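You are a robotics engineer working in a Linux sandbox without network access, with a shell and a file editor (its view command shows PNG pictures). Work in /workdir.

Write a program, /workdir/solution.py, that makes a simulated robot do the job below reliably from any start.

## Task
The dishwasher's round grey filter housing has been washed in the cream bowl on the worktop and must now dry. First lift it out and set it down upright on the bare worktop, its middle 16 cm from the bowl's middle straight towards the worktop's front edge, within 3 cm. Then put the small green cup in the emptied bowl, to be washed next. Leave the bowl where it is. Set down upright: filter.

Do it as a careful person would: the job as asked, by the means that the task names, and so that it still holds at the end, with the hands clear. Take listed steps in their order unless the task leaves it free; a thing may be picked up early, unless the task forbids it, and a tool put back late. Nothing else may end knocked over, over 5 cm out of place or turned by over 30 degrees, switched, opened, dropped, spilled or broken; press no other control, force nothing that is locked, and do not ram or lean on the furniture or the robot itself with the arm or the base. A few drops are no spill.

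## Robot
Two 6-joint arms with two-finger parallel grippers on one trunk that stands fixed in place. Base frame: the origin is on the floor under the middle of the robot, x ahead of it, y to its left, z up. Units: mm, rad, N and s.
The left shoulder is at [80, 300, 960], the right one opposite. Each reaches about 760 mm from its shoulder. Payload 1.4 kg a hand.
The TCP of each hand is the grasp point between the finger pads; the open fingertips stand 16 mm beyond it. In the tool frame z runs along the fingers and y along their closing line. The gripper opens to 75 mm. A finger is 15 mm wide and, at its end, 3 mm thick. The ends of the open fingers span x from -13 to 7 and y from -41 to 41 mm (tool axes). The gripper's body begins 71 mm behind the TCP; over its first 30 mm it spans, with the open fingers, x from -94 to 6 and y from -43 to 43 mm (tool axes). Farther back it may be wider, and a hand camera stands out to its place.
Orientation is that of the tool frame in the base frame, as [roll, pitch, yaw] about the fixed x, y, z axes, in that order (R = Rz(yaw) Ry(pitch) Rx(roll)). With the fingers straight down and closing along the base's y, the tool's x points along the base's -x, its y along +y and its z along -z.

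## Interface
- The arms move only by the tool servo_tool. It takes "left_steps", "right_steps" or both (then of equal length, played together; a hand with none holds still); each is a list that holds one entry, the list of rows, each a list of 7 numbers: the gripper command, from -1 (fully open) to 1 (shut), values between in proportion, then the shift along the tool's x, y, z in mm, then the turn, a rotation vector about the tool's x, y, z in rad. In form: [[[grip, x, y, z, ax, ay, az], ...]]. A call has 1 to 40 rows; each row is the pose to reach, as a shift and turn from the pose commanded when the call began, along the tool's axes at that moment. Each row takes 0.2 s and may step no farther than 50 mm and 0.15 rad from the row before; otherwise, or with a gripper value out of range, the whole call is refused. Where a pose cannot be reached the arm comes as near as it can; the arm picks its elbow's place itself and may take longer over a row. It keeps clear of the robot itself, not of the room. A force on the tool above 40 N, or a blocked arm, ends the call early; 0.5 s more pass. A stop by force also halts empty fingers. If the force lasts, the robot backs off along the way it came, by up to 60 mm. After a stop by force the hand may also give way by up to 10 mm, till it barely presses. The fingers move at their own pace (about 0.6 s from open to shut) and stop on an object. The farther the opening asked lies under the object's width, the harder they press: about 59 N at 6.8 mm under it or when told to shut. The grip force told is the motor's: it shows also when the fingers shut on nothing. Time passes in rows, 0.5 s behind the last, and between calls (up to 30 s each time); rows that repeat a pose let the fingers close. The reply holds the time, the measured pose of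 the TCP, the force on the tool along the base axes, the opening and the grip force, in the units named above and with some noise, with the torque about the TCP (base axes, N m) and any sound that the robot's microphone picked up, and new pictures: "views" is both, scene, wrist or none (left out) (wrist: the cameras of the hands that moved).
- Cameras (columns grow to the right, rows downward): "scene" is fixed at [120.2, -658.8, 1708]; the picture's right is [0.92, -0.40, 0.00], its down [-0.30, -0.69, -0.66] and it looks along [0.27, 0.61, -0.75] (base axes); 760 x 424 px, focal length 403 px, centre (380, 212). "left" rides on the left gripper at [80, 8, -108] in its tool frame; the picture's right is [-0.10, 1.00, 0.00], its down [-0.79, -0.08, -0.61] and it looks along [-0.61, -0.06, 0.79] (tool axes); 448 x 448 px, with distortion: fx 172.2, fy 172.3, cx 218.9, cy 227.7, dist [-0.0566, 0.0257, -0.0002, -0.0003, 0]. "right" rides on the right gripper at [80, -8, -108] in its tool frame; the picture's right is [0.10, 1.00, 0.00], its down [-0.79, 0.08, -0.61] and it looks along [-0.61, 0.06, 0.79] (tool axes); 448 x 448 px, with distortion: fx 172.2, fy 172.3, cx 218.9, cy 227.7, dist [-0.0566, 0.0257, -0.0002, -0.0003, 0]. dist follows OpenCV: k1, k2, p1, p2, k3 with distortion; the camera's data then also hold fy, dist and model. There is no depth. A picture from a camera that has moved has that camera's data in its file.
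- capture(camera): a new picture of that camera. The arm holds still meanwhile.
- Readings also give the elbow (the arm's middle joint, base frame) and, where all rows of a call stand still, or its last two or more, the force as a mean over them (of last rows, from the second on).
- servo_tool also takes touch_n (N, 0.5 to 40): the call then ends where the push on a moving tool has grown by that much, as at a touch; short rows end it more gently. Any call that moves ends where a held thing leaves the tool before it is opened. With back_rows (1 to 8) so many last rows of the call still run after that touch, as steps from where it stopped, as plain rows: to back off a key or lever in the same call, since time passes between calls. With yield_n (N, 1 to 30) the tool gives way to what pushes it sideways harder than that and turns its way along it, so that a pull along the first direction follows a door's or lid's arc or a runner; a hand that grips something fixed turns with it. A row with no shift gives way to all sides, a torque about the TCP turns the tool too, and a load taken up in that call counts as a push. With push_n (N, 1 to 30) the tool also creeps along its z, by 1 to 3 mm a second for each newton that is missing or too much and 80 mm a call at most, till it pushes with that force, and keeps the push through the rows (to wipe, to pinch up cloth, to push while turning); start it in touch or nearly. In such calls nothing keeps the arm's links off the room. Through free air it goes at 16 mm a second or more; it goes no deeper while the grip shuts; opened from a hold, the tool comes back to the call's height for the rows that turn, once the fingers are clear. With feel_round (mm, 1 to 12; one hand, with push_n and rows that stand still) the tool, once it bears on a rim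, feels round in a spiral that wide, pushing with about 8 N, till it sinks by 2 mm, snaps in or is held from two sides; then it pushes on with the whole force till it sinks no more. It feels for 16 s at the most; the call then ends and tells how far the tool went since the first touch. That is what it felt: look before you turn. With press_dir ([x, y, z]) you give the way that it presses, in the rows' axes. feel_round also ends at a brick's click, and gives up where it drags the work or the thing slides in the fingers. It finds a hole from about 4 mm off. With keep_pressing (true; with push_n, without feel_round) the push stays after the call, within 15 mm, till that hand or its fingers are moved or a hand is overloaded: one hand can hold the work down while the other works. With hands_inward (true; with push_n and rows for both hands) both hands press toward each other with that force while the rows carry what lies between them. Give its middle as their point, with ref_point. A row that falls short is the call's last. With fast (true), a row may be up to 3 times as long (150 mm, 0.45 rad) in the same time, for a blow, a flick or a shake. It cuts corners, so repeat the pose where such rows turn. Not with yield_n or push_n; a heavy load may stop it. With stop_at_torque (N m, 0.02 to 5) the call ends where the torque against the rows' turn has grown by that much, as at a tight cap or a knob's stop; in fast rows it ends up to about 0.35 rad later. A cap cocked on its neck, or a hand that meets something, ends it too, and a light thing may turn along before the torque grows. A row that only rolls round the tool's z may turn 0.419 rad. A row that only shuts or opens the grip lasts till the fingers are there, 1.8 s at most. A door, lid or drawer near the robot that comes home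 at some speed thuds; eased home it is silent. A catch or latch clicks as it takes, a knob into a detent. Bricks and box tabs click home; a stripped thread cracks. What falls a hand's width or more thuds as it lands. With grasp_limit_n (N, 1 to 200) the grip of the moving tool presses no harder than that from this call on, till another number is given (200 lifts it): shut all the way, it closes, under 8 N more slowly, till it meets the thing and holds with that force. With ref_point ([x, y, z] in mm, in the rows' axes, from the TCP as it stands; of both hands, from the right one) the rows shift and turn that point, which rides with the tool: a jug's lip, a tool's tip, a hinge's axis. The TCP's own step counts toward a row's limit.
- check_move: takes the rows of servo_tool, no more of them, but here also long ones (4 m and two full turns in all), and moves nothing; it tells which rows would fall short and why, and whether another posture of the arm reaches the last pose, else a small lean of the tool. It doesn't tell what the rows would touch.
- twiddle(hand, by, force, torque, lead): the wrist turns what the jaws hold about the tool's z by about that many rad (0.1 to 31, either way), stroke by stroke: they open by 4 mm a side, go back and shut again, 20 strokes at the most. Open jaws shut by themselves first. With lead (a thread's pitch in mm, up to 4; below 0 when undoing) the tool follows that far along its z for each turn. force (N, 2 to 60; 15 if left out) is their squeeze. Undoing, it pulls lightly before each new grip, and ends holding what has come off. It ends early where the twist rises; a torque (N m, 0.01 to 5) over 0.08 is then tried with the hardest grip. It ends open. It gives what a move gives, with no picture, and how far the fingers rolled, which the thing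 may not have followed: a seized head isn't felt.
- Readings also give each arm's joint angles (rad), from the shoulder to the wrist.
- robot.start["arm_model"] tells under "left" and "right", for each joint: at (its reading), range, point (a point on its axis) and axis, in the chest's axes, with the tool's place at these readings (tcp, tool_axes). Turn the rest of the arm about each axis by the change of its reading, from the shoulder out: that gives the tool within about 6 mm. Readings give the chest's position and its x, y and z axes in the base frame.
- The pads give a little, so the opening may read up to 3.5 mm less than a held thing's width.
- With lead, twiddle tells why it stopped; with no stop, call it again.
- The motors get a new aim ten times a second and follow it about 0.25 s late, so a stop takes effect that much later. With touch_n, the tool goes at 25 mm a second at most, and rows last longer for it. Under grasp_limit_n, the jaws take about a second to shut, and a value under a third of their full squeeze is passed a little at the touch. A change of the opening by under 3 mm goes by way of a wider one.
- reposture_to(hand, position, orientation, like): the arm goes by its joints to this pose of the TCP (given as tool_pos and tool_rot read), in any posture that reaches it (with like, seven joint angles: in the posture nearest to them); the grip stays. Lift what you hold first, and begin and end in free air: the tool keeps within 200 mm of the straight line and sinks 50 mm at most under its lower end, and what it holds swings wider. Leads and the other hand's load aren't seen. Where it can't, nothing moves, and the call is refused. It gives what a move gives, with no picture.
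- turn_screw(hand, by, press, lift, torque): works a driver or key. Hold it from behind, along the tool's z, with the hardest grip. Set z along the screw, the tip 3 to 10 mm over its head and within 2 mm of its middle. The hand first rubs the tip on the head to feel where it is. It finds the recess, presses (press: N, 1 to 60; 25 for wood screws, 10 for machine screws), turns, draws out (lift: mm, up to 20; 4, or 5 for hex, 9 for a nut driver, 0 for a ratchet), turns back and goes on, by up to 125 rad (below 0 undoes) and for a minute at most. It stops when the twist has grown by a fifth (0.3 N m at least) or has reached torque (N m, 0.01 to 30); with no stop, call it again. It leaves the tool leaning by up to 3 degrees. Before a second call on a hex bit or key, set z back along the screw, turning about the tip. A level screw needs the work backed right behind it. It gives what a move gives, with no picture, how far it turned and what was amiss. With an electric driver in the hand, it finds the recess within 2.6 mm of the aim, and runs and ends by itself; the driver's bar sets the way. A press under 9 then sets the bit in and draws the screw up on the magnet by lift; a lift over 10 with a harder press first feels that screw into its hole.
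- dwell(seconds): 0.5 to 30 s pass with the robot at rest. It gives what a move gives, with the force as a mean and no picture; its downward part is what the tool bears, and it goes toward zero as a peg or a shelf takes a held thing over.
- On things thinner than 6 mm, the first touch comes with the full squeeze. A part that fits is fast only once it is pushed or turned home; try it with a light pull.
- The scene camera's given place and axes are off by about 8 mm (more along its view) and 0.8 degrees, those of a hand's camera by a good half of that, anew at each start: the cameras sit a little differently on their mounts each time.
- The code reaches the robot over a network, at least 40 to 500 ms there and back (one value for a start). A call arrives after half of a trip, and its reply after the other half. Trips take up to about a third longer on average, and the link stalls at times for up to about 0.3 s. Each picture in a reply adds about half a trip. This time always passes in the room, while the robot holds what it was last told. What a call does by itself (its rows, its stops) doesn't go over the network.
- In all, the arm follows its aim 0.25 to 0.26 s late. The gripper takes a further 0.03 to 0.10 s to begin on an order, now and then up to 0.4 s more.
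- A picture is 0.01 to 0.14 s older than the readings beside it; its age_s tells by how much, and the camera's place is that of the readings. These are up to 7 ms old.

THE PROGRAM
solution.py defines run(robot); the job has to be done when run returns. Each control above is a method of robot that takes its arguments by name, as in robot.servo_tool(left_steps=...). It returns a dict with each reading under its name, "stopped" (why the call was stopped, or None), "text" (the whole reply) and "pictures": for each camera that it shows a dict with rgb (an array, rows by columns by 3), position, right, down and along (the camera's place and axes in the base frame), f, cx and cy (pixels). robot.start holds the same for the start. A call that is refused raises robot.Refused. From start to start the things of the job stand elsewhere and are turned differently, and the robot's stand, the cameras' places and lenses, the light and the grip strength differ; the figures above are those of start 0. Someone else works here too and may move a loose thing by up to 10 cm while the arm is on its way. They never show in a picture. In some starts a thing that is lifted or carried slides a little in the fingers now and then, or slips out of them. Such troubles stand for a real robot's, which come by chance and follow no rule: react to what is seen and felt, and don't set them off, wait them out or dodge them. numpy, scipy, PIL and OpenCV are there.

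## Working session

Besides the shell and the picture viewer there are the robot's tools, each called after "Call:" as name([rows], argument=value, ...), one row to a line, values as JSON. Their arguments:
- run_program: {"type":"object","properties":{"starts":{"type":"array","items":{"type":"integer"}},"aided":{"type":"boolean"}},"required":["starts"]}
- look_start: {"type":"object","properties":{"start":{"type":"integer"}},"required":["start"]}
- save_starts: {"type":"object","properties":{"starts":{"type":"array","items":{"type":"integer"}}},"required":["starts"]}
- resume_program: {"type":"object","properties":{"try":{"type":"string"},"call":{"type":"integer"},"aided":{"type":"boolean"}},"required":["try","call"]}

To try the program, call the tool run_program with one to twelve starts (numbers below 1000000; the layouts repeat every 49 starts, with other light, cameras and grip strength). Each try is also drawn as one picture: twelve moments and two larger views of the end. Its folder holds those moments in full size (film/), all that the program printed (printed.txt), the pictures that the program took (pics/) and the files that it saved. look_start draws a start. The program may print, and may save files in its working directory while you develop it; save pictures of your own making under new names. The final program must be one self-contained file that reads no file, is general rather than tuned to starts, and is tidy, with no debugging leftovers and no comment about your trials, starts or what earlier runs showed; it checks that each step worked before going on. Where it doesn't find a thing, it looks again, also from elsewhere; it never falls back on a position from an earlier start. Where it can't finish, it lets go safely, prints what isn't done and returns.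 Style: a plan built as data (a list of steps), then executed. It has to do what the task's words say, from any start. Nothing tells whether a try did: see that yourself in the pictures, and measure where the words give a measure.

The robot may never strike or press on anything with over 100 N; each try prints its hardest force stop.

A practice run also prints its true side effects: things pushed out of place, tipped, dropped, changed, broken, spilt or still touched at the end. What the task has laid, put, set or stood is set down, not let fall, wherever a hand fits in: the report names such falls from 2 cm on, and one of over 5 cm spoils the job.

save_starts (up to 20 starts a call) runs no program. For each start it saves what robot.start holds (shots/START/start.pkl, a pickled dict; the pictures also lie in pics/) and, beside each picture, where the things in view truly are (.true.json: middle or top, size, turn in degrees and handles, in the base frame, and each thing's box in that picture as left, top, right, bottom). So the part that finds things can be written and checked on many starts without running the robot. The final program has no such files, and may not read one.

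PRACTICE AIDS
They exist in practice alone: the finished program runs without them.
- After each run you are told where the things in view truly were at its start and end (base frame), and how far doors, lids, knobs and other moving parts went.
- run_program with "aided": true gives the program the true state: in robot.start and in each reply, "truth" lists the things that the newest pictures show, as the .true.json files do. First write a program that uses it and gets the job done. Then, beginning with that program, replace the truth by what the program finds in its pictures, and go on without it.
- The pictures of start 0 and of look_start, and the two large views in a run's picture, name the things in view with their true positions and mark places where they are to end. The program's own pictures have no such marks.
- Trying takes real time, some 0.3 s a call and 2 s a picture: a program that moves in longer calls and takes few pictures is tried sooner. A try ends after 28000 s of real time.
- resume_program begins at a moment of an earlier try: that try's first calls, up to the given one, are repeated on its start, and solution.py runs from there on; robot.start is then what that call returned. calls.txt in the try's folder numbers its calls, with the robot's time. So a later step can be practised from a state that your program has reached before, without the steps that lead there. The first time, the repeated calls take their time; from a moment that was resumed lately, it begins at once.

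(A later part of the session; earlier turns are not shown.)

```bash
cd /workdir; ls; cat build.sh; wc -l src/*.py debug.py; cat src/a_head.py
```

```text
build.sh
col.pkl
colstat.py
debug.py
dev.py
errmodel.py
fing.py
fitfing.py
fitshape.py
kin.py
mont.py
old_experiment.py
pics
runs
shape.pkl
shots
solution.py
src
start0
study.py
t1.py
t2.py
t3.py
t4.py
t5.py
tab.py
view
#!/bin/sh
cd /workdir
if [ "$1" = final ]; then cat src/*.py > solution.py; else cat src/*.py debug.py > solution.py; fi
python -c "import ast;ast.parse(open('/workdir/solution.py').read())"; wc -l solution.py
  118 src/a_head.py
  370 src/b_vision.py
  178 src/c_arm.py
  150 src/d_plan.py
  294 src/e_job.py
   83 debug.py
 1193 total
"""Lift the dishwasher filter out of the bowl, stand it on the worktop, put the green cup in the bowl.

Things are found by fitting models of their shapes to the pictures: roughly in the scene camera,
then finely in the camera of the hand that takes them. All lengths are mm, all angles rad.
"""
import contextlib
import itertools
from dataclasses import dataclass, replace

import cv2
import numpy as np
from scipy.spatial.transform import Rotation

WORKTOP_Z = 910.0
UP = np.array([0.0, 0.0, 1.0])
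X_AXIS, Y_AXIS = np.eye(3)[:2]
rad = np.radians


# ---------------------------------------------------------------- geometry

def turn(axis, angle):
    k = np.cross(np.eye(3), np.asarray(axis)[..., None, :])
    angle = np.asarray(angle)[..., None, None]
    return np.eye(3) + np.sin(angle) * k + (1 - np.cos(angle)) * k @ k


def turned(rotation, vector):
    return (rotation @ vector[..., None])[..., 0]


def undone(rotation):
    return np.swapaxes(rotation, -1, -2)


def from_rotvec(vector):
    return Rotation.from_rotvec(vector).as_matrix()


def to_rotvec(matrix):
    return Rotation.from_matrix(matrix).as_rotvec()


def length(vector):
    return np.linalg.norm(vector, axis=-1)


def unit(vector):
    return vector / (length(vector)[..., None] + 1e-12)


def wrap(angle, period=2 * np.pi):
    return (angle + period / 2) % period - period / 2


def angle_about(axis, a, b):
    """The turn about an axis that takes direction a to direction b."""
    return np.arctan2(np.cross(a, b) @ axis, (a * b).sum(-1) - (a @ axis) * (b @ axis))


def flat_distance(a, b):
    return length((a - b)[..., :2])


def least_turn(a, b):
    """The smallest rotation that takes direction a to direction b."""
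    normal = np.cross(a, b)
    return turn(unit(normal), np.arctan2(length(normal), a @ b))


def combinations(*ranges):
    """One flat array for each range, together running through all their combinations."""
    return [grid.ravel() for grid in np.meshgrid(*ranges, indexing="ij")]


@dataclass(frozen=True)
class Pose:
    """A place and a turn, or arrays of them."""
    p: np.ndarray
    R: np.ndarray

    def __matmul__(self, other):
        return Pose(self.p + turned(self.R, other.p), self.R @ other.R)

    def __getitem__(self, index):
        return Pose(self.p[index], self.R[index])

    def inverse(self):
        return Pose(-turned(undone(self.R), self.p), undone(self.R))

    def apply(self, points):
        return points @ undone(self.R) + (self.p if points.ndim == 1 else self.p[..., None, :])

    def shifted(self, shift):
        return Pose(self.p + shift, self.R)

    def backed(self, distance):
        return self.shifted(-distance * self.R[..., 2])

    def spun(self, angle):
        return Pose(self.p, self.R @ turn(UP, angle))

    @property
    def yaw(self):
        return np.arctan2(self.R[..., 1, 0], self.R[..., 0, 0])

    @property
    def lean(self):
        return np.arccos(np.clip(self.R[..., 2, 2], -1, 1))


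def standing(x, y, z=WORKTOP_Z, yaw=0.0):
    return Pose(np.array([x, y, z], float), turn(UP, yaw))


def pointing(azimuth, tilt):
    """The tool with level fingers' line, tilted from straight down towards an azimuth."""
    return turn(UP, azimuth) @ turn(Y_AXIS, np.pi - tilt)
```

```bash
cd /workdir; cat src/b_vision.py
```

```text
# ---------------------------------------------------------------- shapes

WOOD, CREAM, MESH, FRAME, GREEN, WHITE, DARK, OTHER, LINING = range(9)


def sheet(grid, colours):
    """Quads between the rings of a grid [ring, point, xyz], one colour for each band."""
    after = np.roll(grid, -1, axis=1)
    quads = np.stack([grid[:-1], after[:-1], after[1:], grid[1:]], axis=2)
    return quads.reshape(-1, 4, 3), np.repeat(colours, grid.shape[1])


def lathe(profile, sides=32):
    """A round body from (radius, height, colour of the next band), outside going up."""
    radius, height, colour = np.array(profile, float).T
    around = np.arange(sides) * 2 * np.pi / sides
    radius = radius[:, None] * (1 + (np.pi / sides) ** 2 / 3)
    grid = np.stack(np.broadcast_arrays(radius * np.cos(around), radius * np.sin(around), height[:, None]), -1)
    return sheet(grid, colour[:-1].astype(int))


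def tube(path, thickness, width, colour, sides=8):
    """A handle along a path of (x, z) points."""
    path = np.array([[x, 0, z] for x, z in path], float)
    across = np.cross(Y_AXIS, unit(np.gradient(path, axis=0)))
    around = np.arange(sides) * 2 * np.pi / sides
    grid = (path[:, None] + thickness / 2 * np.cos(around)[:, None] * across[:, None]
            + width / 2 * np.sin(around)[:, None] * Y_AXIS)
    return sheet(grid, [colour] * (len(path) - 1))


class Shape:
    """A thing's surface. Its origin is under its middle, its x axis points along its handle."""

    def __init__(self, name, height, radius, *parts, period=2 * np.pi):
        self.name, self.height, self.radius, self.period = name, height, radius, period
        self.quads = np.concatenate([quads for quads, _ in parts])
        self.colours = np.concatenate([colours for _, colours in parts])
        self.centres = self.quads.mean(1)
        self.normals = unit(np.cross(self.quads[:, 2] - self.quads[:, 0], self.quads[:, 3] - self.quads[:, 1]))
        self.corners = np.unique(self.quads.reshape(-1, 3).round(1), axis=0)
        self.middle = UP * height / 2

    def holding(self, shape, pose):
        """This shape with another one fixed in it."""
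        return Shape(self.name, self.height, self.radius, (self.quads, self.colours),
                     (pose.apply(shape.quads), shape.colours))


BAR_HEIGHT, BAR_RADIUS = 81.0, 4.0
FILTER_SEAT, CUP_SEAT = 14.0, 7.0

BOWL = Shape("bowl", 68, 75, lathe([
    (0, 0, CREAM), (32, 0, CREAM), (43, 9, CREAM), (56, 22, CREAM), (68, 40, CREAM), (73.3, 55, CREAM),
    (74.5, 66.5, CREAM), (72.3, 68, LINING), (70, 54, LINING), (64.5, 40, LINING), (53, 24, LINING),
    (39, 13, LINING), (22, 7, LINING), (0, 6, LINING)], 40))
FILTER = Shape("filter", 85, 42.5, lathe([
    (0, 0, MESH), (18, 0, MESH), (34, 0, FRAME), (38.5, 0, FRAME), (38.5, 7, FRAME), (37, 7, MESH),
    (38, 20, MESH), (38.5, 35, FRAME), (41, 35, FRAME), (41, 42, FRAME), (38.7, 42, MESH), (39, 55, MESH),
    (39.5, 69, FRAME), (42.5, 69, FRAME), (42.5, 75.2, FRAME), (38, 75.2, FRAME), (38, 69, MESH),
    (37.7, 55, MESH), (37.3, 42, FRAME), (37, 35, MESH), (36.5, 20, MESH), (36, 7, FRAME), (35, 2, MESH),
    (18, 2, MESH), (0, 2, MESH)]),
    tube([(-39.5, 74), (-38.5, 79), *[(x, BAR_HEIGHT) for x in np.linspace(-34.5, 34.5, 7)], (38.5, 79), (39.5, 74)],
         2 * BAR_RADIUS, 2 * BAR_RADIUS, FRAME), period=np.pi)
CUP = Shape("cup", 56, 30, lathe([
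    (0, 0, GREEN), (17.4, 0, GREEN), (23.5, 13, GREEN), (29, 28, GREEN), (29.3, 42, GREEN), (30, 55, WHITE),
    (28.5, 56, WHITE), (26.5, 42, WHITE), (25, 28, WHITE), (15, 6, WHITE), (0, 5, WHITE)], 28),
    tube([(27 + 22.5 * np.cos(a), 36 + 15.5 * np.sin(a)) for a in np.linspace(-1.6, 1.5, 10)], 6.5, 9, GREEN))

# A finger's cross-sections in the tool frame: z, thickness, least x. Its greatest x is 7 throughout.
FINGER = np.array([(-54, 22, -65), (-40, 17, -48), (-25, 10.3, -31), (-10, 5.3, -21.5), (4, 3, -11.5), (11.6, 1.3, -3.5)])
PALM = Shape("palm", 0, 0, sheet(np.array([
    [(x * size - 44 * (1 - size), y * size, z) for x, y in ((8, -64), (8, 64), (-94, 64), (-94, -64))]
    for z, size in ((-110, 1), (-80, 1), (-52, 1), (-52, 0.5), (-52, 0))]), [DARK] * 4))


def fingers(opening):
    sides = []
    for side in (1, -1):
        inner = opening / 2 - 0.7
        rings = [[(7, inner, z), (7, opening / 2 + thick, z), (back, opening / 2 + min(thick, 3), z),
                  (back, inner, z)][::side] for z, thick, back in FINGER]
        rings.append([np.mean(rings[-1], axis=0)] * 4)
        sides.append(sheet(np.array(rings) * (1, side, 1), [DARK] * len(FINGER)))
    return Shape("fingers", 0, 0, *sides)


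# ---------------------------------------------------------------- pictures

# Each colour's shades as (share, mean, spread) of warmth, tint and log brightness, less those of the wood.
COLOUR_MODELS = {
    WOOD: [(1.0, (0.0, 0.0, 0.0), (0.055, 0.022, 0.3)), (0.3, (0.06, -0.02, -0.8), (0.08, 0.04, 0.45))],
    CREAM: [(0.4, (-0.19, -0.02, 0.35), (0.055, 0.03, 0.45)), (0.15, (-0.09, -0.09, -0.6), (0.08, 0.04, 0.55)),
            (0.15, (-0.075, -0.025, 0.35), (0.035, 0.015, 0.25))],
    MESH: [(0.3, (-0.33, 0.04, 0.25), (0.07, 0.022, 0.4))],
    FRAME: [(0.3, (-0.36, 0.04, -0.45), (0.06, 0.03, 0.45))],
    GREEN: [(0.8, (-0.2, -0.95, -0.6), (0.16, 0.33, 0.7))],
    WHITE: [(0.08, (-0.25, 0.02, 0.4), (0.05, 0.025, 0.5))],
    DARK: [(0.5, (-0.29, 0.04, -1.9), (0.11, 0.08, 0.45))],
    OTHER: [(0.3, (0.0, 0.1, 0.0), (0.6, 0.4, 1.0))],
}


class View:
    """A picture freed of distortion, with its camera and each pixel's likelihood of each colour."""

    def __init__(self, picture, correction=standing(0, 0, 0)):
        self.K = np.array([[picture["f"], 0, picture["cx"]], [0, picture.get("fy", picture["f"]), picture["cy"]],
                           [0, 0, 1]])
        axes = from_rotvec(to_rotvec(np.array([picture[k] for k in ("right", "down", "along")]).T))
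        self.camera = correction @ Pose(np.array(picture["position"]), axes)
        rgb = np.ascontiguousarray(picture["rgb"])
        if picture.get("dist") is not None:
            rgb = cv2.undistort(rgb, self.K, np.array(picture["dist"], float))
        self.rgb = rgb.astype(np.float32)
        self.size = np.array(rgb.shape[1::-1])
        self.colour = self._classify()

    def project(self, points):
        local = (np.asarray(points, float) - self.camera.p) @ self.camera.R
        pixels = local[..., :2] / np.maximum(local[..., 2:], 1.0) * self.K.diagonal()[:2] + self.K[:2, 2]
        return pixels, local[..., 2]

    def shows(self, points, margin=0):
        pixels, depth = self.project(points)
        return (depth > 30) & np.all((pixels >= margin) & (pixels <= self.size - 1 - margin), axis=-1)

    def ray(self, pixels):
        plane = (np.asarray(pixels, float) - self.K[:2, 2]) / self.K.diagonal()[:2]
        return np.concatenate([plane, np.ones_like(plane[..., :1])], -1) @ self.camera.R.T

    def at_height(self, pixel, z):
        ray = self.ray(pixel)
        return self.camera.p + ray * (z - self.camera.p[2]) / min(ray[2], -1e-3)

    def _classify(self):
        log = np.log(cv2.GaussianBlur(self.rgb, (0, 0), 0.6) + 6)
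        red, green, blue = cv2.split(log)
        features = np.dstack([(red - blue) / 2, (red + blue) / 2 - green, green])
        worktop = np.array(list(itertools.product(range(400, 900, 10), range(-400, 600, 10), [WORKTOP_Z])))
        pixels = np.unique(self.project(worktop[self.shows(worktop)])[0].astype(int), axis=0)
        samples = features[pixels[:, 1], pixels[:, 0]]
        samples = samples[(samples[:, 0] > 0.13) & (samples[:, 1] > -0.2)]
        features -= np.median(samples, axis=0) if len(samples) > 50 else (0.3, -0.05, 4.6)
        self.features = features
        likely = np.zeros(features.shape[:2] + (len(COLOUR_MODELS),), np.float32)
        for colour, models in COLOUR_MODELS.items():
            for share, mean, spread in models:
                gap = (((features - np.float32(mean)) / np.float32(spread)) ** 2).sum(-1)
                likely[..., colour] += share / np.prod(spread) * (1 + gap / 12) ** -7.5
        return likely / likely.sum(-1, keepdims=True)


def sample(image, pixels):
    """Values of an image of up to four channels at real-valued places [n, m, 2]."""
    return cv2.remap(image, pixels.astype(np.float32), None, cv2.INTER_LINEAR, borderMode=cv2.BORDER_REPLICATE)


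# How far a pixel of each colour (columns) speaks for a surface of each colour (rows; WOOD is the background).
EVIDENCE = np.float32([
    [1.0, 0.0, 0.0, 0.0, 0.0, 0.3, 0.0, 0.5],
    [0.0, 1.0, 0.0, 0.0, 0.0, 0.4, 0.0, 0.0],
    [0.0, 0.0, 1.0, 0.8, 0.0, 0.4, 0.0, 0.0],
    [0.0, 0.0, 0.8, 1.0, 0.0, 0.3, 0.3, 0.0],
    [0.0, 0.0, 0.0, 0.0, 1.0, 0.0, 0.4, 0.0],
    [0.0, 0.9, 0.9, 0.7, 0.0, 1.0, 0.4, 0.0],
    [0.0, 0.0, 0.0, 0.5, 0.0, 0.0, 1.0, 0.0],
    [0.0, 0.0, 0.0, 0.0, 0.0, 0.0, 0.0, 1.0],
    [0.0, 1.0, 0.0, 0.0, 0.0, 0.4, 0.1, 0.0],
])


CLEAR_MATCH, FAIR_MATCH = 0.6, 0.4


class Drawing:
    """The first of some (shape, pose) things as a view would show it, the others hiding what they do."""

    def __init__(self, view, things, scale=1, margin=3):
        self.view, self.scale = view, scale
        corners, ranges, colours, own = [], [], [], []
        for number, (shape, pose) in enumerate(things):
            sight = pose.apply(shape.centres) - view.camera.p
            pixels, depth = view.project(pose.apply(shape.quads))
            facing = (((shape.normals @ pose.R.T) * sight).sum(1) < 0) & (depth.min(1) > 15)
            corners.append(pixels[facing])
            ranges.append(np.linalg.norm(sight[facing], axis=1))
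            colours.append(shape.colours[facing])
            own.append(np.full(facing.sum(), number == 0))
        outline = corners[0].reshape(-1, 2) if len(corners[0]) else np.zeros((1, 2))
        self.low = np.clip(np.floor(outline.min(0)) - margin, 0, view.size - 2).astype(int)
        self.high = np.clip(np.ceil(outline.max(0)) + margin + 1, self.low + 2, view.size).astype(int)
        order = np.argsort(-np.concatenate(ranges))
        self.range, self.colour, self.own = (np.concatenate([[blank], np.concatenate(column)[order]])
                                             for blank, column in ((0.0, ranges), (WOOD, colours), (False, own)))
        corners = np.clip((np.concatenate(corners)[order] - self.low) * scale, -2000, 4000)
        self.quad = np.zeros(((self.high - self.low) * scale)[::-1], np.uint16)
        for number, quad in enumerate(np.round(corners * 16).astype(np.int32), 1):
            cv2.fillConvexPoly(self.quad, quad, number, cv2.LINE_8, 4)

    def agreement(self):
        """How many of the thing's pixels have its colours in the picture, less a share of those that are wood."""
        seen = self.view.colour[self.low[1]:self.high[1], self.low[0]:self.high[0]]
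        mask = self.own[self.quad]
        return (seen[mask] * (EVIDENCE[self.colour[self.quad[mask]]] - 0.3 * EVIDENCE[WOOD])).sum()

    def edges(self, spacing=3):
        """Points on the thing's own colour borders: pixel, outward normal, quads inside and outside."""
        colours = np.where(self.own, self.colour, -1)[self.quad]
        found = [np.zeros((0, 4))]
        for colour in np.unique(self.colour[self.own]):
            contours, _ = cv2.findContours((colours == colour).astype(np.uint8), cv2.RETR_LIST, cv2.CHAIN_APPROX_NONE)
            for contour in (c[:, 0].astype(float) for c in contours if len(c) > 12 * self.scale):
                along = unit(np.roll(contour, -2 * self.scale, 0) - np.roll(contour, 2 * self.scale, 0))
                found.append(np.c_[contour, -along[:, 1], along[:, 0]][::spacing * self.scale])
        at, normal = np.hsplit(np.concatenate(found), 2)
        beyond = np.clip(np.round(at + 1.6 * normal), 0, np.array(self.quad.shape[::-1]) - 1).astype(int)
        inner, outer = self.quad[at[:, 1].astype(int), at[:, 0].astype(int)], self.quad[beyond[:, 1], beyond[:, 0]]
        keep = (self.colour[inner] != self.colour[outer]) & (inner > outer)
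        return at[keep] / self.scale + self.low, normal[keep], inner[keep], outer[keep]


def colour_borders(view, lines, steps, inside, outside):
    """Where along each line the inside's colour gives way to the outside's, and how clearly."""
    seen = np.dstack([sample(view.colour[..., k:k + 4], lines) for k in (0, 4)])
    lead = np.einsum("nmk,nk->nm", seen, EVIDENCE[inside] - EVIDENCE[outside])
    span = max(3, len(steps) // 4)
    total = np.cumsum(np.pad(lead, ((0, 0), (span + 1, span)), mode="edge"), axis=1)
    before = (total[:, span:-span - 1] - total[:, :-2 * span - 1]) / span
    after = (total[:, 2 * span + 1:] - total[:, span + 1:-span]) / span
    best = np.argmax((before - after) * (1 - 0.3 * (steps / steps[-1]) ** 2), axis=1)
    rows = np.arange(len(best))
    return steps[best], np.clip(2 * np.minimum(before[rows, best], -after[rows, best]), 0, 1)


def sharp_borders(view, lines, steps):
    """Where along each line the picture changes fastest, and how clearly."""
    seen = sample(view.rgb, lines)
    change = np.linalg.norm(seen[:, 4:] - seen[:, :-4], axis=2) / np.sqrt(seen.mean((1, 2)) + 20)[:, None]
    steps = steps[2:-2]
    best = np.argmax(change * (1 - 0.5 * (steps / steps[-1]) ** 2), axis=1).clip(1, len(steps) - 2)
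    left, peak, right = (change[np.arange(len(best)), best + k] for k in (-1, 0, 1))
    fraction = np.clip((right - left) / (2 * np.maximum(2 * peak - left - right, 1e-6)), -0.5, 0.5)
    clear = np.clip(peak / 3, 0, 1) * (peak >= np.maximum(left, right))
    return steps[best] + fraction * (steps[1] - steps[0]), clear


def align(view, shape, pose, others, prior, slack, reaches):
    """Move a pose till its drawing's borders lie on the picture's.

    slack is how far the thing may be from prior: (sideways, in height, in lean).
    A reach is how many pixels a round searches; the short ones go by sharpness instead of colour.
    """
    stiffness = np.diag(1 / np.array([slack[0], slack[0], slack[1], slack[2], slack[2], 1e-3]) ** 2)
    for reach in reaches:
        drawing = Drawing(view, [(shape, pose)] + others, scale=1 if reach > 6 else 3)
        at, normal, inner, outer = drawing.edges()
        if len(at) < 12:
            break
        steps = np.arange(-reach, reach + 0.1, 0.5)
        lines = at[:, None] + steps[:, None] * normal[:, None]
        if reach > 3:
            offset, weight = colour_borders(view, lines, steps, drawing.colour[inner], drawing.colour[outer])
        else:
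            offset, weight = sharp_borders(view, lines, steps)
        middle = pose.apply(shape.middle)
        points = view.camera.p + unit(view.ray(at)) * drawing.range[inner, None]
        moves = [np.broadcast_to(axis, points.shape) for axis in np.eye(3)]
        moves += [np.cross(axis, points - middle) for axis in np.eye(3)]
        slope = np.stack([((view.project(points + 1e-3 * move)[0] - at) * normal).sum(1) / 1e-3 for move in moves], 1)
        drift = np.r_[middle - prior.apply(shape.middle), to_rotvec(least_turn(prior.R[:, 2], pose.R[:, 2]))[:2], 0]
        noise, step = max(0.6, reach / 4), np.zeros(6)
        for softness in (3, 2, 1, 1):
            trust = weight / (1 + ((offset - slope @ step) / (softness * noise)) ** 2) / (2.5 * noise) ** 2
            step = np.linalg.solve(slope.T * trust @ slope + stiffness, slope.T * trust @ offset - stiffness @ drift)
        rotation = from_rotvec(step[3:]) @ pose.R
        pose = Pose(middle + step[:3] - rotation @ shape.middle, rotation)
    return pose


def slide(view, shape, pose, others, distance):
    """Shift a pose over the worktop to where the picture's colours fit it best; also how well they do."""
    middle = pose.apply(shape.middle)
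    pixel, depth = view.project(middle)
    reach = int(distance * view.K[0, 0] / depth)
    drawing = Drawing(view, [(shape, pose)] + others, margin=6)
    own = drawing.own[drawing.quad]
    colours = drawing.colour[drawing.quad]
    around = cv2.dilate(own.astype(np.uint8), np.ones((11, 11))).astype(bool) & (drawing.quad == 0)
    low, high = drawing.low - reach, drawing.high + reach
    window = view.colour[max(low[1], 0):high[1], max(low[0], 0):high[0]]
    window = np.pad(window, [(max(-low[k], 0), max(high[k] - view.size[k], 0)) for k in (1, 0)] + [(0, 0)])
    fit, total = np.zeros((2 * reach + 1, 2 * reach + 1)), 1.0
    for colour in np.unique(colours[own]):
        lead, part = window @ (EVIDENCE[colour] - EVIDENCE[WOOD]), own & (colours == colour)
        weight = np.sqrt(part.sum())
        fit += weight * cv2.matchTemplate(lead, np.float32(part / part.sum()), cv2.TM_CCORR)
        fit -= weight * cv2.matchTemplate(lead.clip(0), np.float32(around / (around.sum() + 1)), cv2.TM_CCORR)
        total += weight
    row, column = np.unravel_index(np.argmax(fit), fit.shape)
    moved = view.at_height(pixel + (column - reach, row - reach), middle[2])
    return fit.max() / total, pose.shifted(moved - middle)


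def match(view, shape, pose, others):
    """The share of a thing's colour borders that a picture shows where this pose has them."""
    drawing = Drawing(view, [(shape, pose)] + others, scale=3)
    at, normal, inner, outer = drawing.edges()
    telling = np.abs(EVIDENCE[drawing.colour[inner]] - EVIDENCE[drawing.colour[outer]]).max(1) > 0.55
    if telling.sum() < 12:
        return 0.0
    steps = np.arange(-5, 5.1, 0.5)
    lines = (at[:, None] + steps[:, None] * normal[:, None])[telling]
    offset, clear = colour_borders(view, lines, steps, drawing.colour[inner[telling]], drawing.colour[outer[telling]])
    return float(np.mean(clear * (np.abs(offset) < 2.1)))


def handle_fit(view, shape, pose, others):
    """How well the picture shows a handle where this pose has it."""
    if shape is CUP:
        return Drawing(view, [(shape, pose)] + others).agreement()
    ends = view.project(pose.apply(np.array([(-30, 0, BAR_HEIGHT), (30, 0, BAR_HEIGHT)])))[0]
    direction = unit(ends[1] - ends[0])
    half = BAR_RADIUS * view.K[0, 0] / view.project(pose.apply(UP * BAR_HEIGHT))[1]
    across = np.linspace(-1, 1, 17)[:, None] * (1.3 * half + 1.5) * (-direction[1], direction[0])
    strip = np.log(sample(view.rgb, np.linspace(*ends, 24)[:, None] + across).mean(-1) + 10)
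    streaks = np.abs(np.median(strip[:, 2:] - strip[:, :-2], axis=0)).mean()
    return streaks / (np.abs(strip[2:] - strip[:-2])[:, 5:-5].mean() + 0.05)


def spin_to_handle(view, shape, pose, others, within=np.pi):
    """Turn a pose about its own axis till its handle lies on the picture's."""
    angles = np.arange(-1, 1, 1 / 24) * min(within, shape.period / 2)
    fits = np.array([handle_fit(view, shape, pose.spun(angle), others) for angle in angles])
    good = np.clip(fits - fits.max() + 0.15 * np.ptp(fits) + 1e-9, 0, None)
    gaps = wrap(angles - angles[np.argmax(fits)], shape.period)
    good[np.abs(gaps) > shape.period / 8] = 0
    return pose.spun(angles[np.argmax(fits)] + np.average(gaps, weights=good))


def tiles(view, shape, guess, radius, spacing):
    """Poses spread round a guess, those just outside the picture drawn in."""
    steps = spacing * np.arange(-round(radius / spacing), round(radius / spacing) + 1)
    for x, y in itertools.product(steps, steps):
        middle = guess.apply(shape.middle) + (x, y, 0)
        pixel, depth = view.project(middle)
        border = min(shape.radius * view.K[0, 0] / max(depth, 1), 60)
        shown = view.at_height(np.clip(pixel, border, view.size - border), middle[2])
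        if np.hypot(x, y) <= radius + spacing / 2 and depth > 40 and length(shown - middle) < spacing:
            yield guess.shifted(shown - guess.apply(shape.middle))


def search(view, shape, guess, others, radius, slack):
    """How well a picture bears out the likeliest pose within a radius of a guess, and that pose."""
    spacing = length(guess.p - view.camera.p) / 6
    rough = [slide(view, shape, tile, others, min(0.7 * spacing, radius))
             for tile in tiles(view, shape, guess, radius, spacing)]
    reaches = (12, 12, 8, 6, 4, 3, 3, 3) if spacing < 80 else (6, 4, 3, 3)
    best, tried = (0.0, guess), []
    for _, pose in sorted(rough, key=lambda found: -found[0]):
        if flat_distance(pose.p, guess.p) > 1.5 * radius or any(flat_distance(pose.p, p) < 15 for p in tried):
            continue
        tried.append(pose.p)
        start, pose = pose, align(view, shape, pose, others, pose, slack, reaches)
        if shape in (CUP, FILTER):
            pose = align(view, shape, spin_to_handle(view, shape, pose, others), others, start, slack, (3, 3))
        best = max(best, (match(view, shape, pose, others), pose), key=lambda found: found[0])
        if best[0] > CLEAR_MATCH or len(tried) == 4:
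            break
    return best
```

```bash
cd /workdir; cat src/c_arm.py src/d_plan.py
```

```text
# ---------------------------------------------------------------- arms

JOINTS = [0, 1, 3, 4, 5, 6]
SHOULDER = np.eye(6)[1]
FRICTION = np.array([2.5, 11, 5, 7, 5, 5.5]) / 1000  # how far each joint trails its aim
FULL_OPENING = 75.0


class Setback(Exception):
    """A step didn't work out."""


class Linkage:
    """An arm's kinematics: a swing, three parallel hinges, and a wrist whose two axes meet."""

    def __init__(self, model, chest):
        self.at, self.limits = np.array(model["at"])[JOINTS], np.array(model["range"])[JOINTS]
        self.points = chest.apply(np.array(model["point"])[JOINTS])
        self.axes = unit(np.array(model["axis"])[JOINTS] @ chest.R.T)
        self.tool = chest @ Pose(np.array(model["tcp"]), from_rotvec(to_rotvec(np.array(model["tool_axes"]).T)))
        self.wrist = self.points[4] + self.axes[4] * ((self.points[5] - self.points[4]) @ self.axes[4])

    def pose(self, angles):
        pose = self.tool
        for point, axis, change in zip(self.points[::-1], self.axes[::-1], (angles - self.at).T[::-1]):
            rotation = turn(axis, change)
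            pose = Pose(point - rotation @ point, rotation) @ pose
        return pose

    def solve(self, pose):
        """The joint angles for a pose, and the reach (mm) and joint travel (rad) that are left to spare."""
        base, shoulder, elbow, hinge = self.points[:4]
        vertical, across, _, _, sideways, last = self.axes
        motion = pose @ self.tool.inverse()
        swing = angle_about(vertical, self.wrist - base, motion.apply(self.wrist) - base)
        unswung = turn(vertical, -swing)
        motion = Pose(base - unswung @ base, unswung) @ motion
        side = np.sign(np.cross(across, last) @ sideways)
        pitch = angle_about(across, sideways, side * np.cross(across, motion.R @ last))
        rest = turn(across, -pitch) @ motion.R
        yaw = angle_about(sideways, last, rest @ last)
        roll = angle_about(last, sideways, turn(sideways, -yaw) @ rest @ sideways)
        span = motion.apply(self.wrist) + turn(across, pitch) @ (hinge - self.wrist) - shoulder
        upper, fore = elbow - shoulder, hinge - elbow
        cosine = (length(span) ** 2 - upper @ upper - fore @ fore) / (2 * length(upper) * length(fore))
        bend = np.arccos(np.clip(cosine, -1, 1)) - angle_about(across, upper, fore)
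        lift = angle_about(across, upper + turn(across, bend) @ fore, span)
        angles = self.at + np.stack([swing, lift, bend, pitch - lift - bend, yaw, roll], -1)
        travel = np.minimum(angles - self.limits[:, 0], self.limits[:, 1] - angles).min(-1)
        return angles, length(upper) + length(fore) - length(span), travel


class Arm:
    """One arm. Its poses are true ones: the readings, mended by the error that its camera last saw."""

    def __init__(self, robot, side):
        self.robot, self.side = robot, side
        chest = Pose(np.array(robot.start["chest position"]), np.array(robot.start["chest axes"]).T)
        self.linkage = Linkage(robot.start["arm_model"][side], chest)
        self.shift, self.twist = np.zeros(3), np.eye(3)
        self.camera_offsets = []
        self.grip = -1.0
        self.read(robot.start)
        self.aim, self.way = self.angles, np.zeros(6)

    def read(self, reply):
        self.reading = Pose(np.array(reply[f"{self.side}_tool_pos"]),
                            Rotation.from_euler("xyz", reply[f"{self.side}_tool_rot"]).as_matrix())
        self.angles = self.linkage.solve(self.reading)[0]
        self.opening = reply[f"{self.side}_gripper_width"]
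        return reply

    def mended(self, pose):
        return Pose(pose.p + self.shift, self.twist @ pose.R)

    def mend(self, correction):
        tool = correction @ self.tool
        self.shift, self.twist = tool.p - self.reading.p, tool.R @ self.reading.R.T

    @property
    def tool(self):
        return self.mended(self.reading)

    @property
    def parts(self):
        return [(fingers(self.opening), self.tool), (PALM, self.tool)]

    def solve(self, pose):
        return self.linkage.solve(Pose(pose.p - self.shift, self.twist.T @ pose.R))

    def angles_for(self, pose):
        angles, reach, travel = self.solve(pose)
        if reach < 1 or travel < 0.01:
            raise Setback(f"a pose is out of the {self.side} arm's reach")
        return angles

    def send(self, rows, **options):
        reply = self.read(self.robot.servo_tool(**{f"{self.side}_steps": [rows]}, **options))
        if reply["stopped"] or "out of reach" in reply["text"]:
            self.aim, self.way = self.angles, np.zeros(6)
            raise Setback(f"the {self.side} arm stopped short: {reply['stopped'] or 'out of reach'}")
        return reply

    def view(self):
        """A new picture. Where open fingers show in it, they tell how the camera sits on its mount."""
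        picture = self.send([[self.grip] + 6 * [0.0]], views="wrist")["pictures"][self.side]
        view = View(picture, self.tool @ self.reading.inverse())
        if self.opening > FULL_OPENING - 3:
            (shape, tool), palm = self.parts
            seen = align(view, shape, tool, [palm], tool, (6, 6, rad(0.3)), (12, 8, 6, 4, 3, 3, 3))
            self.camera_offsets.append((match(view, shape, seen, [palm]), (tool.inverse() @ seen).p))
        clearest = sorted(self.camera_offsets, key=lambda offset: -offset[0])[:3]
        if clearest:
            view.camera = view.camera.shifted(-self.tool.R @ np.median([offset for _, offset in clearest], axis=0))
        return view

    def play(self, aims, pace):
        """Lead the joints through some aims, the tool going pace mm a row at most."""
        path = [self.aim]
        for aim in aims:
            fine = self.linkage.pose(np.linspace(path[-1], aim, 21))
            steps = fine[:-1].inverse() @ fine[1:]
            rows = 20 * max(length(steps.p).max(), 400 * length(to_rotvec(steps.R)).max()) / pace
            path.extend(np.linspace(path[-1], aim, int(rows) + 2)[1:])
        for first in range(0, len(path) - 1, 40):
            poses = self.linkage.pose(np.array(path[first:first + 41]))
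            steps = poses[0].inverse() @ poses[1:]
            self.send(np.c_[np.full(len(steps.p), self.grip), steps.p, to_rotvec(steps.R)].tolist())
        self.aim = path[-1]

    def follow(self, waypoints, pace=20):
        """Take the joints through some angles, aiming beyond them by as much as they trail."""
        sag = np.clip(self.aim - self.angles - FRICTION * self.way, -0.04, 0.04)
        aims, last = [], self.angles
        for angles in waypoints:
            self.way = np.where(np.abs(angles - last) > 0.0015, np.sign(angles - last), self.way)
            lead = sag + FRICTION * self.way
            aims += [angles + lead] if aims else [last + lead, angles + lead]
            last = angles
        self.play(aims + aims[-1:], pace)

    def reach(self, pose, tolerance=2.0, pace=10):
        for _ in range(3):
            self.follow([self.angles_for(pose)], pace)
            if length(self.tool.p - pose.p) < tolerance:
                break
        if length(self.tool.p - pose.p) > tolerance + 6:
            raise Setback(f"something is in the {self.side} hand's way")

    def lower(self, pose, depth):
        """Sink from a pose till the hand stops following, then stop pressing. True if it did stop."""
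        self.follow([self.angles_for(pose.shifted(UP * 8)), self.angles_for(pose)], 10)
        lead, first = self.aim - self.angles, self.tool
        for sunk in np.arange(4, depth, 4):
            before = self.tool.p[2]
            self.play(2 * [self.angles_for(first.shifted(-UP * sunk)) + lead], 10)
            if before - self.tool.p[2] < 1.5 and self.tool.p[2] - first.p[2] + sunk > 6:
                self.play(2 * [self.angles + lead], 10)
                return True
        return False

    def open_to(self, opening):
        self.grip = 1 - 2 * opening / FULL_OPENING
        self.play(2 * [self.aim], 10)

    def rest_pose(self, swing):
        """The tool drawn back from the worktop and swung outward, as the readings have it."""
        base = self.linkage.points[0]
        azimuth = swing * np.sign(base[1])
        return Pose(np.r_[base[:2], WORKTOP_Z] + turn(UP, azimuth) @ (240, 0, 180), pointing(azimuth, rad(30)))

    def reposture(self, pose):
        self.read(self.robot.reposture_to(hand=self.side, position=pose.p.tolist(),
                                          orientation=Rotation.from_matrix(pose.R).as_euler("xyz").tolist()))
        self.aim = self.linkage.solve(pose)[0]
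        self.way = np.sign(self.aim - self.angles)


# ---------------------------------------------------------------- choosing grasps and paths

FINGER_TIP, FINGER_ROOT = 16.0, -71.0
# The palm with the wrist, and the camera on its stalk, as boxes in the tool frame.
HAND_BOXES = np.array([[(-94, -55, -200), (8, 55, FINGER_ROOT)], [(8, -24, -135), (97, 24, -102)]])
HAND_POINTS = np.array([point for low, high in HAND_BOXES for point in itertools.product(*np.linspace(low, high, 3).T)]
                       + list(itertools.product((-4, 7), (-40, 0, 40), (-30, FINGER_TIP))))
APPROACH = 35.0
AZIMUTHS = rad(np.arange(0, 360, 10))


def hand_gap(tool, opening, points):
    """How near the hand comes to some points; below 0 where one lies inside it."""
    x, y, z = np.moveaxis(tool.inverse().apply(points).astype(np.float32), -1, 0)
    thick, back = (np.interp(z, FINGER[:, 0], FINGER[:, k]) for k in (1, 2))
    gaps = []
    for low, high in [((back, opening / 2, FINGER_ROOT), (7, opening / 2 + thick, FINGER_TIP)), *HAND_BOXES]:
        beyond = [np.maximum(a - value, value - b) for value, a, b in zip((x, np.abs(y), z), low, high)]
        outside = np.sqrt(sum(np.maximum(part, 0) ** 2 for part in beyond))
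        gaps.append((outside + np.minimum(np.maximum.reduce(beyond), 0)).min(-1))
    return np.min(gaps, axis=0)


class Handling:
    """The ways to hold a thing: tool poses [azimuth, style] in its own frame, each with a cost."""

    def __init__(self, shape, styles, azimuths, opening, width, leans):
        self.opening, self.width, self.leans = opening, width, leans
        self.grasps = Pose(np.zeros(3), turn(UP, AZIMUTHS[:, None])) @ styles
        self.costs = np.full(self.grasps.p.shape[:2], np.inf)
        self.costs[azimuths] = np.exp(-(hand_gap(self.grasps[azimuths], opening, shape.corners) - 5) / 1.5) / 2


def by_the_bar():
    tilt, roll, slant = combinations(rad(np.arange(0, 56, 5)), rad([-90, 90]), rad(np.arange(-10, 51, 10)))
    styles = Pose(UP * BAR_HEIGHT, pointing(0, tilt) @ turn(UP, roll) @ turn(Y_AXIS, -slant)).backed(2)
    return Handling(FILTER, styles, np.abs(np.cos(AZIMUTHS)) < 0.01, 24.0, 2 * BAR_RADIUS, rad([0]))


def by_the_sides():
    tilt = rad(np.arange(15, 66, 5))
    styles = Pose(np.tile(UP * 45, (len(tilt), 1)), pointing(0, tilt))
    return Handling(CUP, styles, AZIMUTHS >= 0, FULL_OPENING, 2 * CUP.radius, rad([0, 5, 10, 15]))


HANDLING = {FILTER: by_the_bar(), CUP: by_the_sides()}


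@dataclass(frozen=True)
class Move:
    """One carry: the arm, its tool's pose in the thing's frame, and the thing's pose when let go."""
    cost: float
    arm: Arm
    grasp: Pose
    place: Pose


def pose_costs(arm, tools, opening, obstacles, costs=0.0):
    """How awkward each tool pose is to reach and leave, by the room that joints and hand have left."""
    ways = [tools, tools.backed(APPROACH)]
    for way in ways:
        angles, reach, travel = arm.solve(way)
        costs = costs + np.where((reach > 3) & (travel > 0.03), np.exp(-reach / 10) + np.exp(-travel / 0.06), np.inf)
        costs += 0.1 * (angles[..., 4] - np.pi / 2) ** 2
        costs += np.exp(-(way.apply(HAND_POINTS)[..., 2].min(-1) - WORKTOP_Z - 4) / 6)
    for way, (shape, pose) in itertools.product(ways, obstacles):
        near = (costs < 3) & (flat_distance(way.p, pose.p) < 280)
        costs[near] += np.exp(-(hand_gap(way[near], opening, pose.apply(shape.corners)) - 3) / 6) / 2
    return np.where(costs < 3, costs, np.inf)


def leaning(pose, grasp, lean):
    """A held thing's pose, tipped so that the tool lies flatter by lean."""
    return Pose(pose.p, pose.R @ turn(grasp.R[..., 1], -lean))


def lean_cost(lean):
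    return (lean / rad(25)) ** 2


def place_costs(arm, shape, spot, obstacles):
    """The cost of letting go on a spot, by the hand's azimuth and style."""
    handling = HANDLING[shape]
    return np.min([pose_costs(arm, leaning(standing(*spot), handling.grasps, lean) @ handling.grasps,
                              handling.opening, obstacles, lean_cost(lean)) for lean in handling.leans], axis=0)


def by_yaw(costs):
    """Costs [hand's azimuth, style] as [thing's yaw, azimuth in its frame, style]."""
    steps = np.arange(len(AZIMUTHS))
    return costs[np.add.outer(steps, steps) % len(steps)]


def best_move(arms, shape, pose, targets, obstacles):
    """The cheapest carry to one of some (spot, further cost by the thing's yaw there) targets."""
    handling, moves = HANDLING[shape], []
    turning = 0.02 * wrap(AZIMUTHS - pose.yaw) ** 2
    for arm in arms:
        picks = pose_costs(arm, pose @ handling.grasps, handling.opening, obstacles, handling.costs)
        for spot, further in targets if picks.min() < np.inf else []:
            costs = picks + by_yaw(place_costs(arm, shape, spot, obstacles)) + (turning + further)[:, None, None]
            yaw, *grasp = np.unravel_index(np.argmin(costs), costs.shape)
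            moves.append(Move(costs.min(), arm, handling.grasps[tuple(grasp)], standing(*spot, AZIMUTHS[yaw])))
    return min((move for move in moves if move.cost < np.inf), key=lambda move: move.cost, default=None)


def halt_targets(arms, shape, spot, halts, obstacles):
    """Spots where the thing could be set down on its way, each with the cost of going on from there."""
    handling = HANDLING[shape]
    endings = [place_costs(arm, shape, spot, obstacles).min(0) + handling.costs for arm in arms]
    targets = []
    for halt in halts:
        tools = standing(*halt) @ handling.grasps
        onward = [by_yaw(pose_costs(arm, tools, handling.opening, obstacles)) + ending
                  for arm, ending in zip(arms, endings)]
        targets.append((halt, np.min(onward, axis=(0, 2, 3)) + 0.4))
    return sorted(targets, key=lambda target: np.sort(target[1])[:12].mean())[:12]


def best_place(arm, shape, grasp, place, obstacles):
    """The cheapest pose near a planned one to let go of a thing as it now lies in the hand."""
    handling = HANDLING[shape]
    spin, lean = combinations(rad(np.arange(-40, 41, 5)), handling.leans)
    places = leaning(Pose(np.tile(place.p, (len(spin), 1)), place.spun(spin).R), grasp, lean)
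    costs = pose_costs(arm, places @ grasp, handling.opening, obstacles, lean_cost(lean) + spin ** 2)
    if costs.min() == np.inf:
        raise Setback(f"the {shape.name} can't be set down as it is held")
    return places[np.argmin(costs)]


def headroom(arm, path, points, obstacles, margin):
    """The least shoulder lift that keeps some points of the tool frame above everything along a path."""
    for lift in np.arange(0, 0.7, 0.01):
        swept = arm.mended(arm.linkage.pose(path - lift * SHOULDER)).apply(points)
        floor = np.full(swept.shape[:-1], WORKTOP_Z)
        for shape, pose in obstacles:
            corners, middle = pose.apply(shape.corners), pose.apply(shape.middle)
            over = flat_distance(swept, middle) < flat_distance(corners, middle).max() + margin
            floor[over] = floor[over].clip(corners[:, 2].max())
        if (swept[..., 2] > floor + margin).all():
            break
    return lift * SHOULDER


def travel(arm, goal, points, obstacles, margin, pace):
    """Go up as far as needed and across to above some joint angles."""
    lift = headroom(arm, np.linspace(arm.angles, goal, 25), points, obstacles, margin)
    arm.follow([arm.angles - lift, goal - lift], pace)
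```

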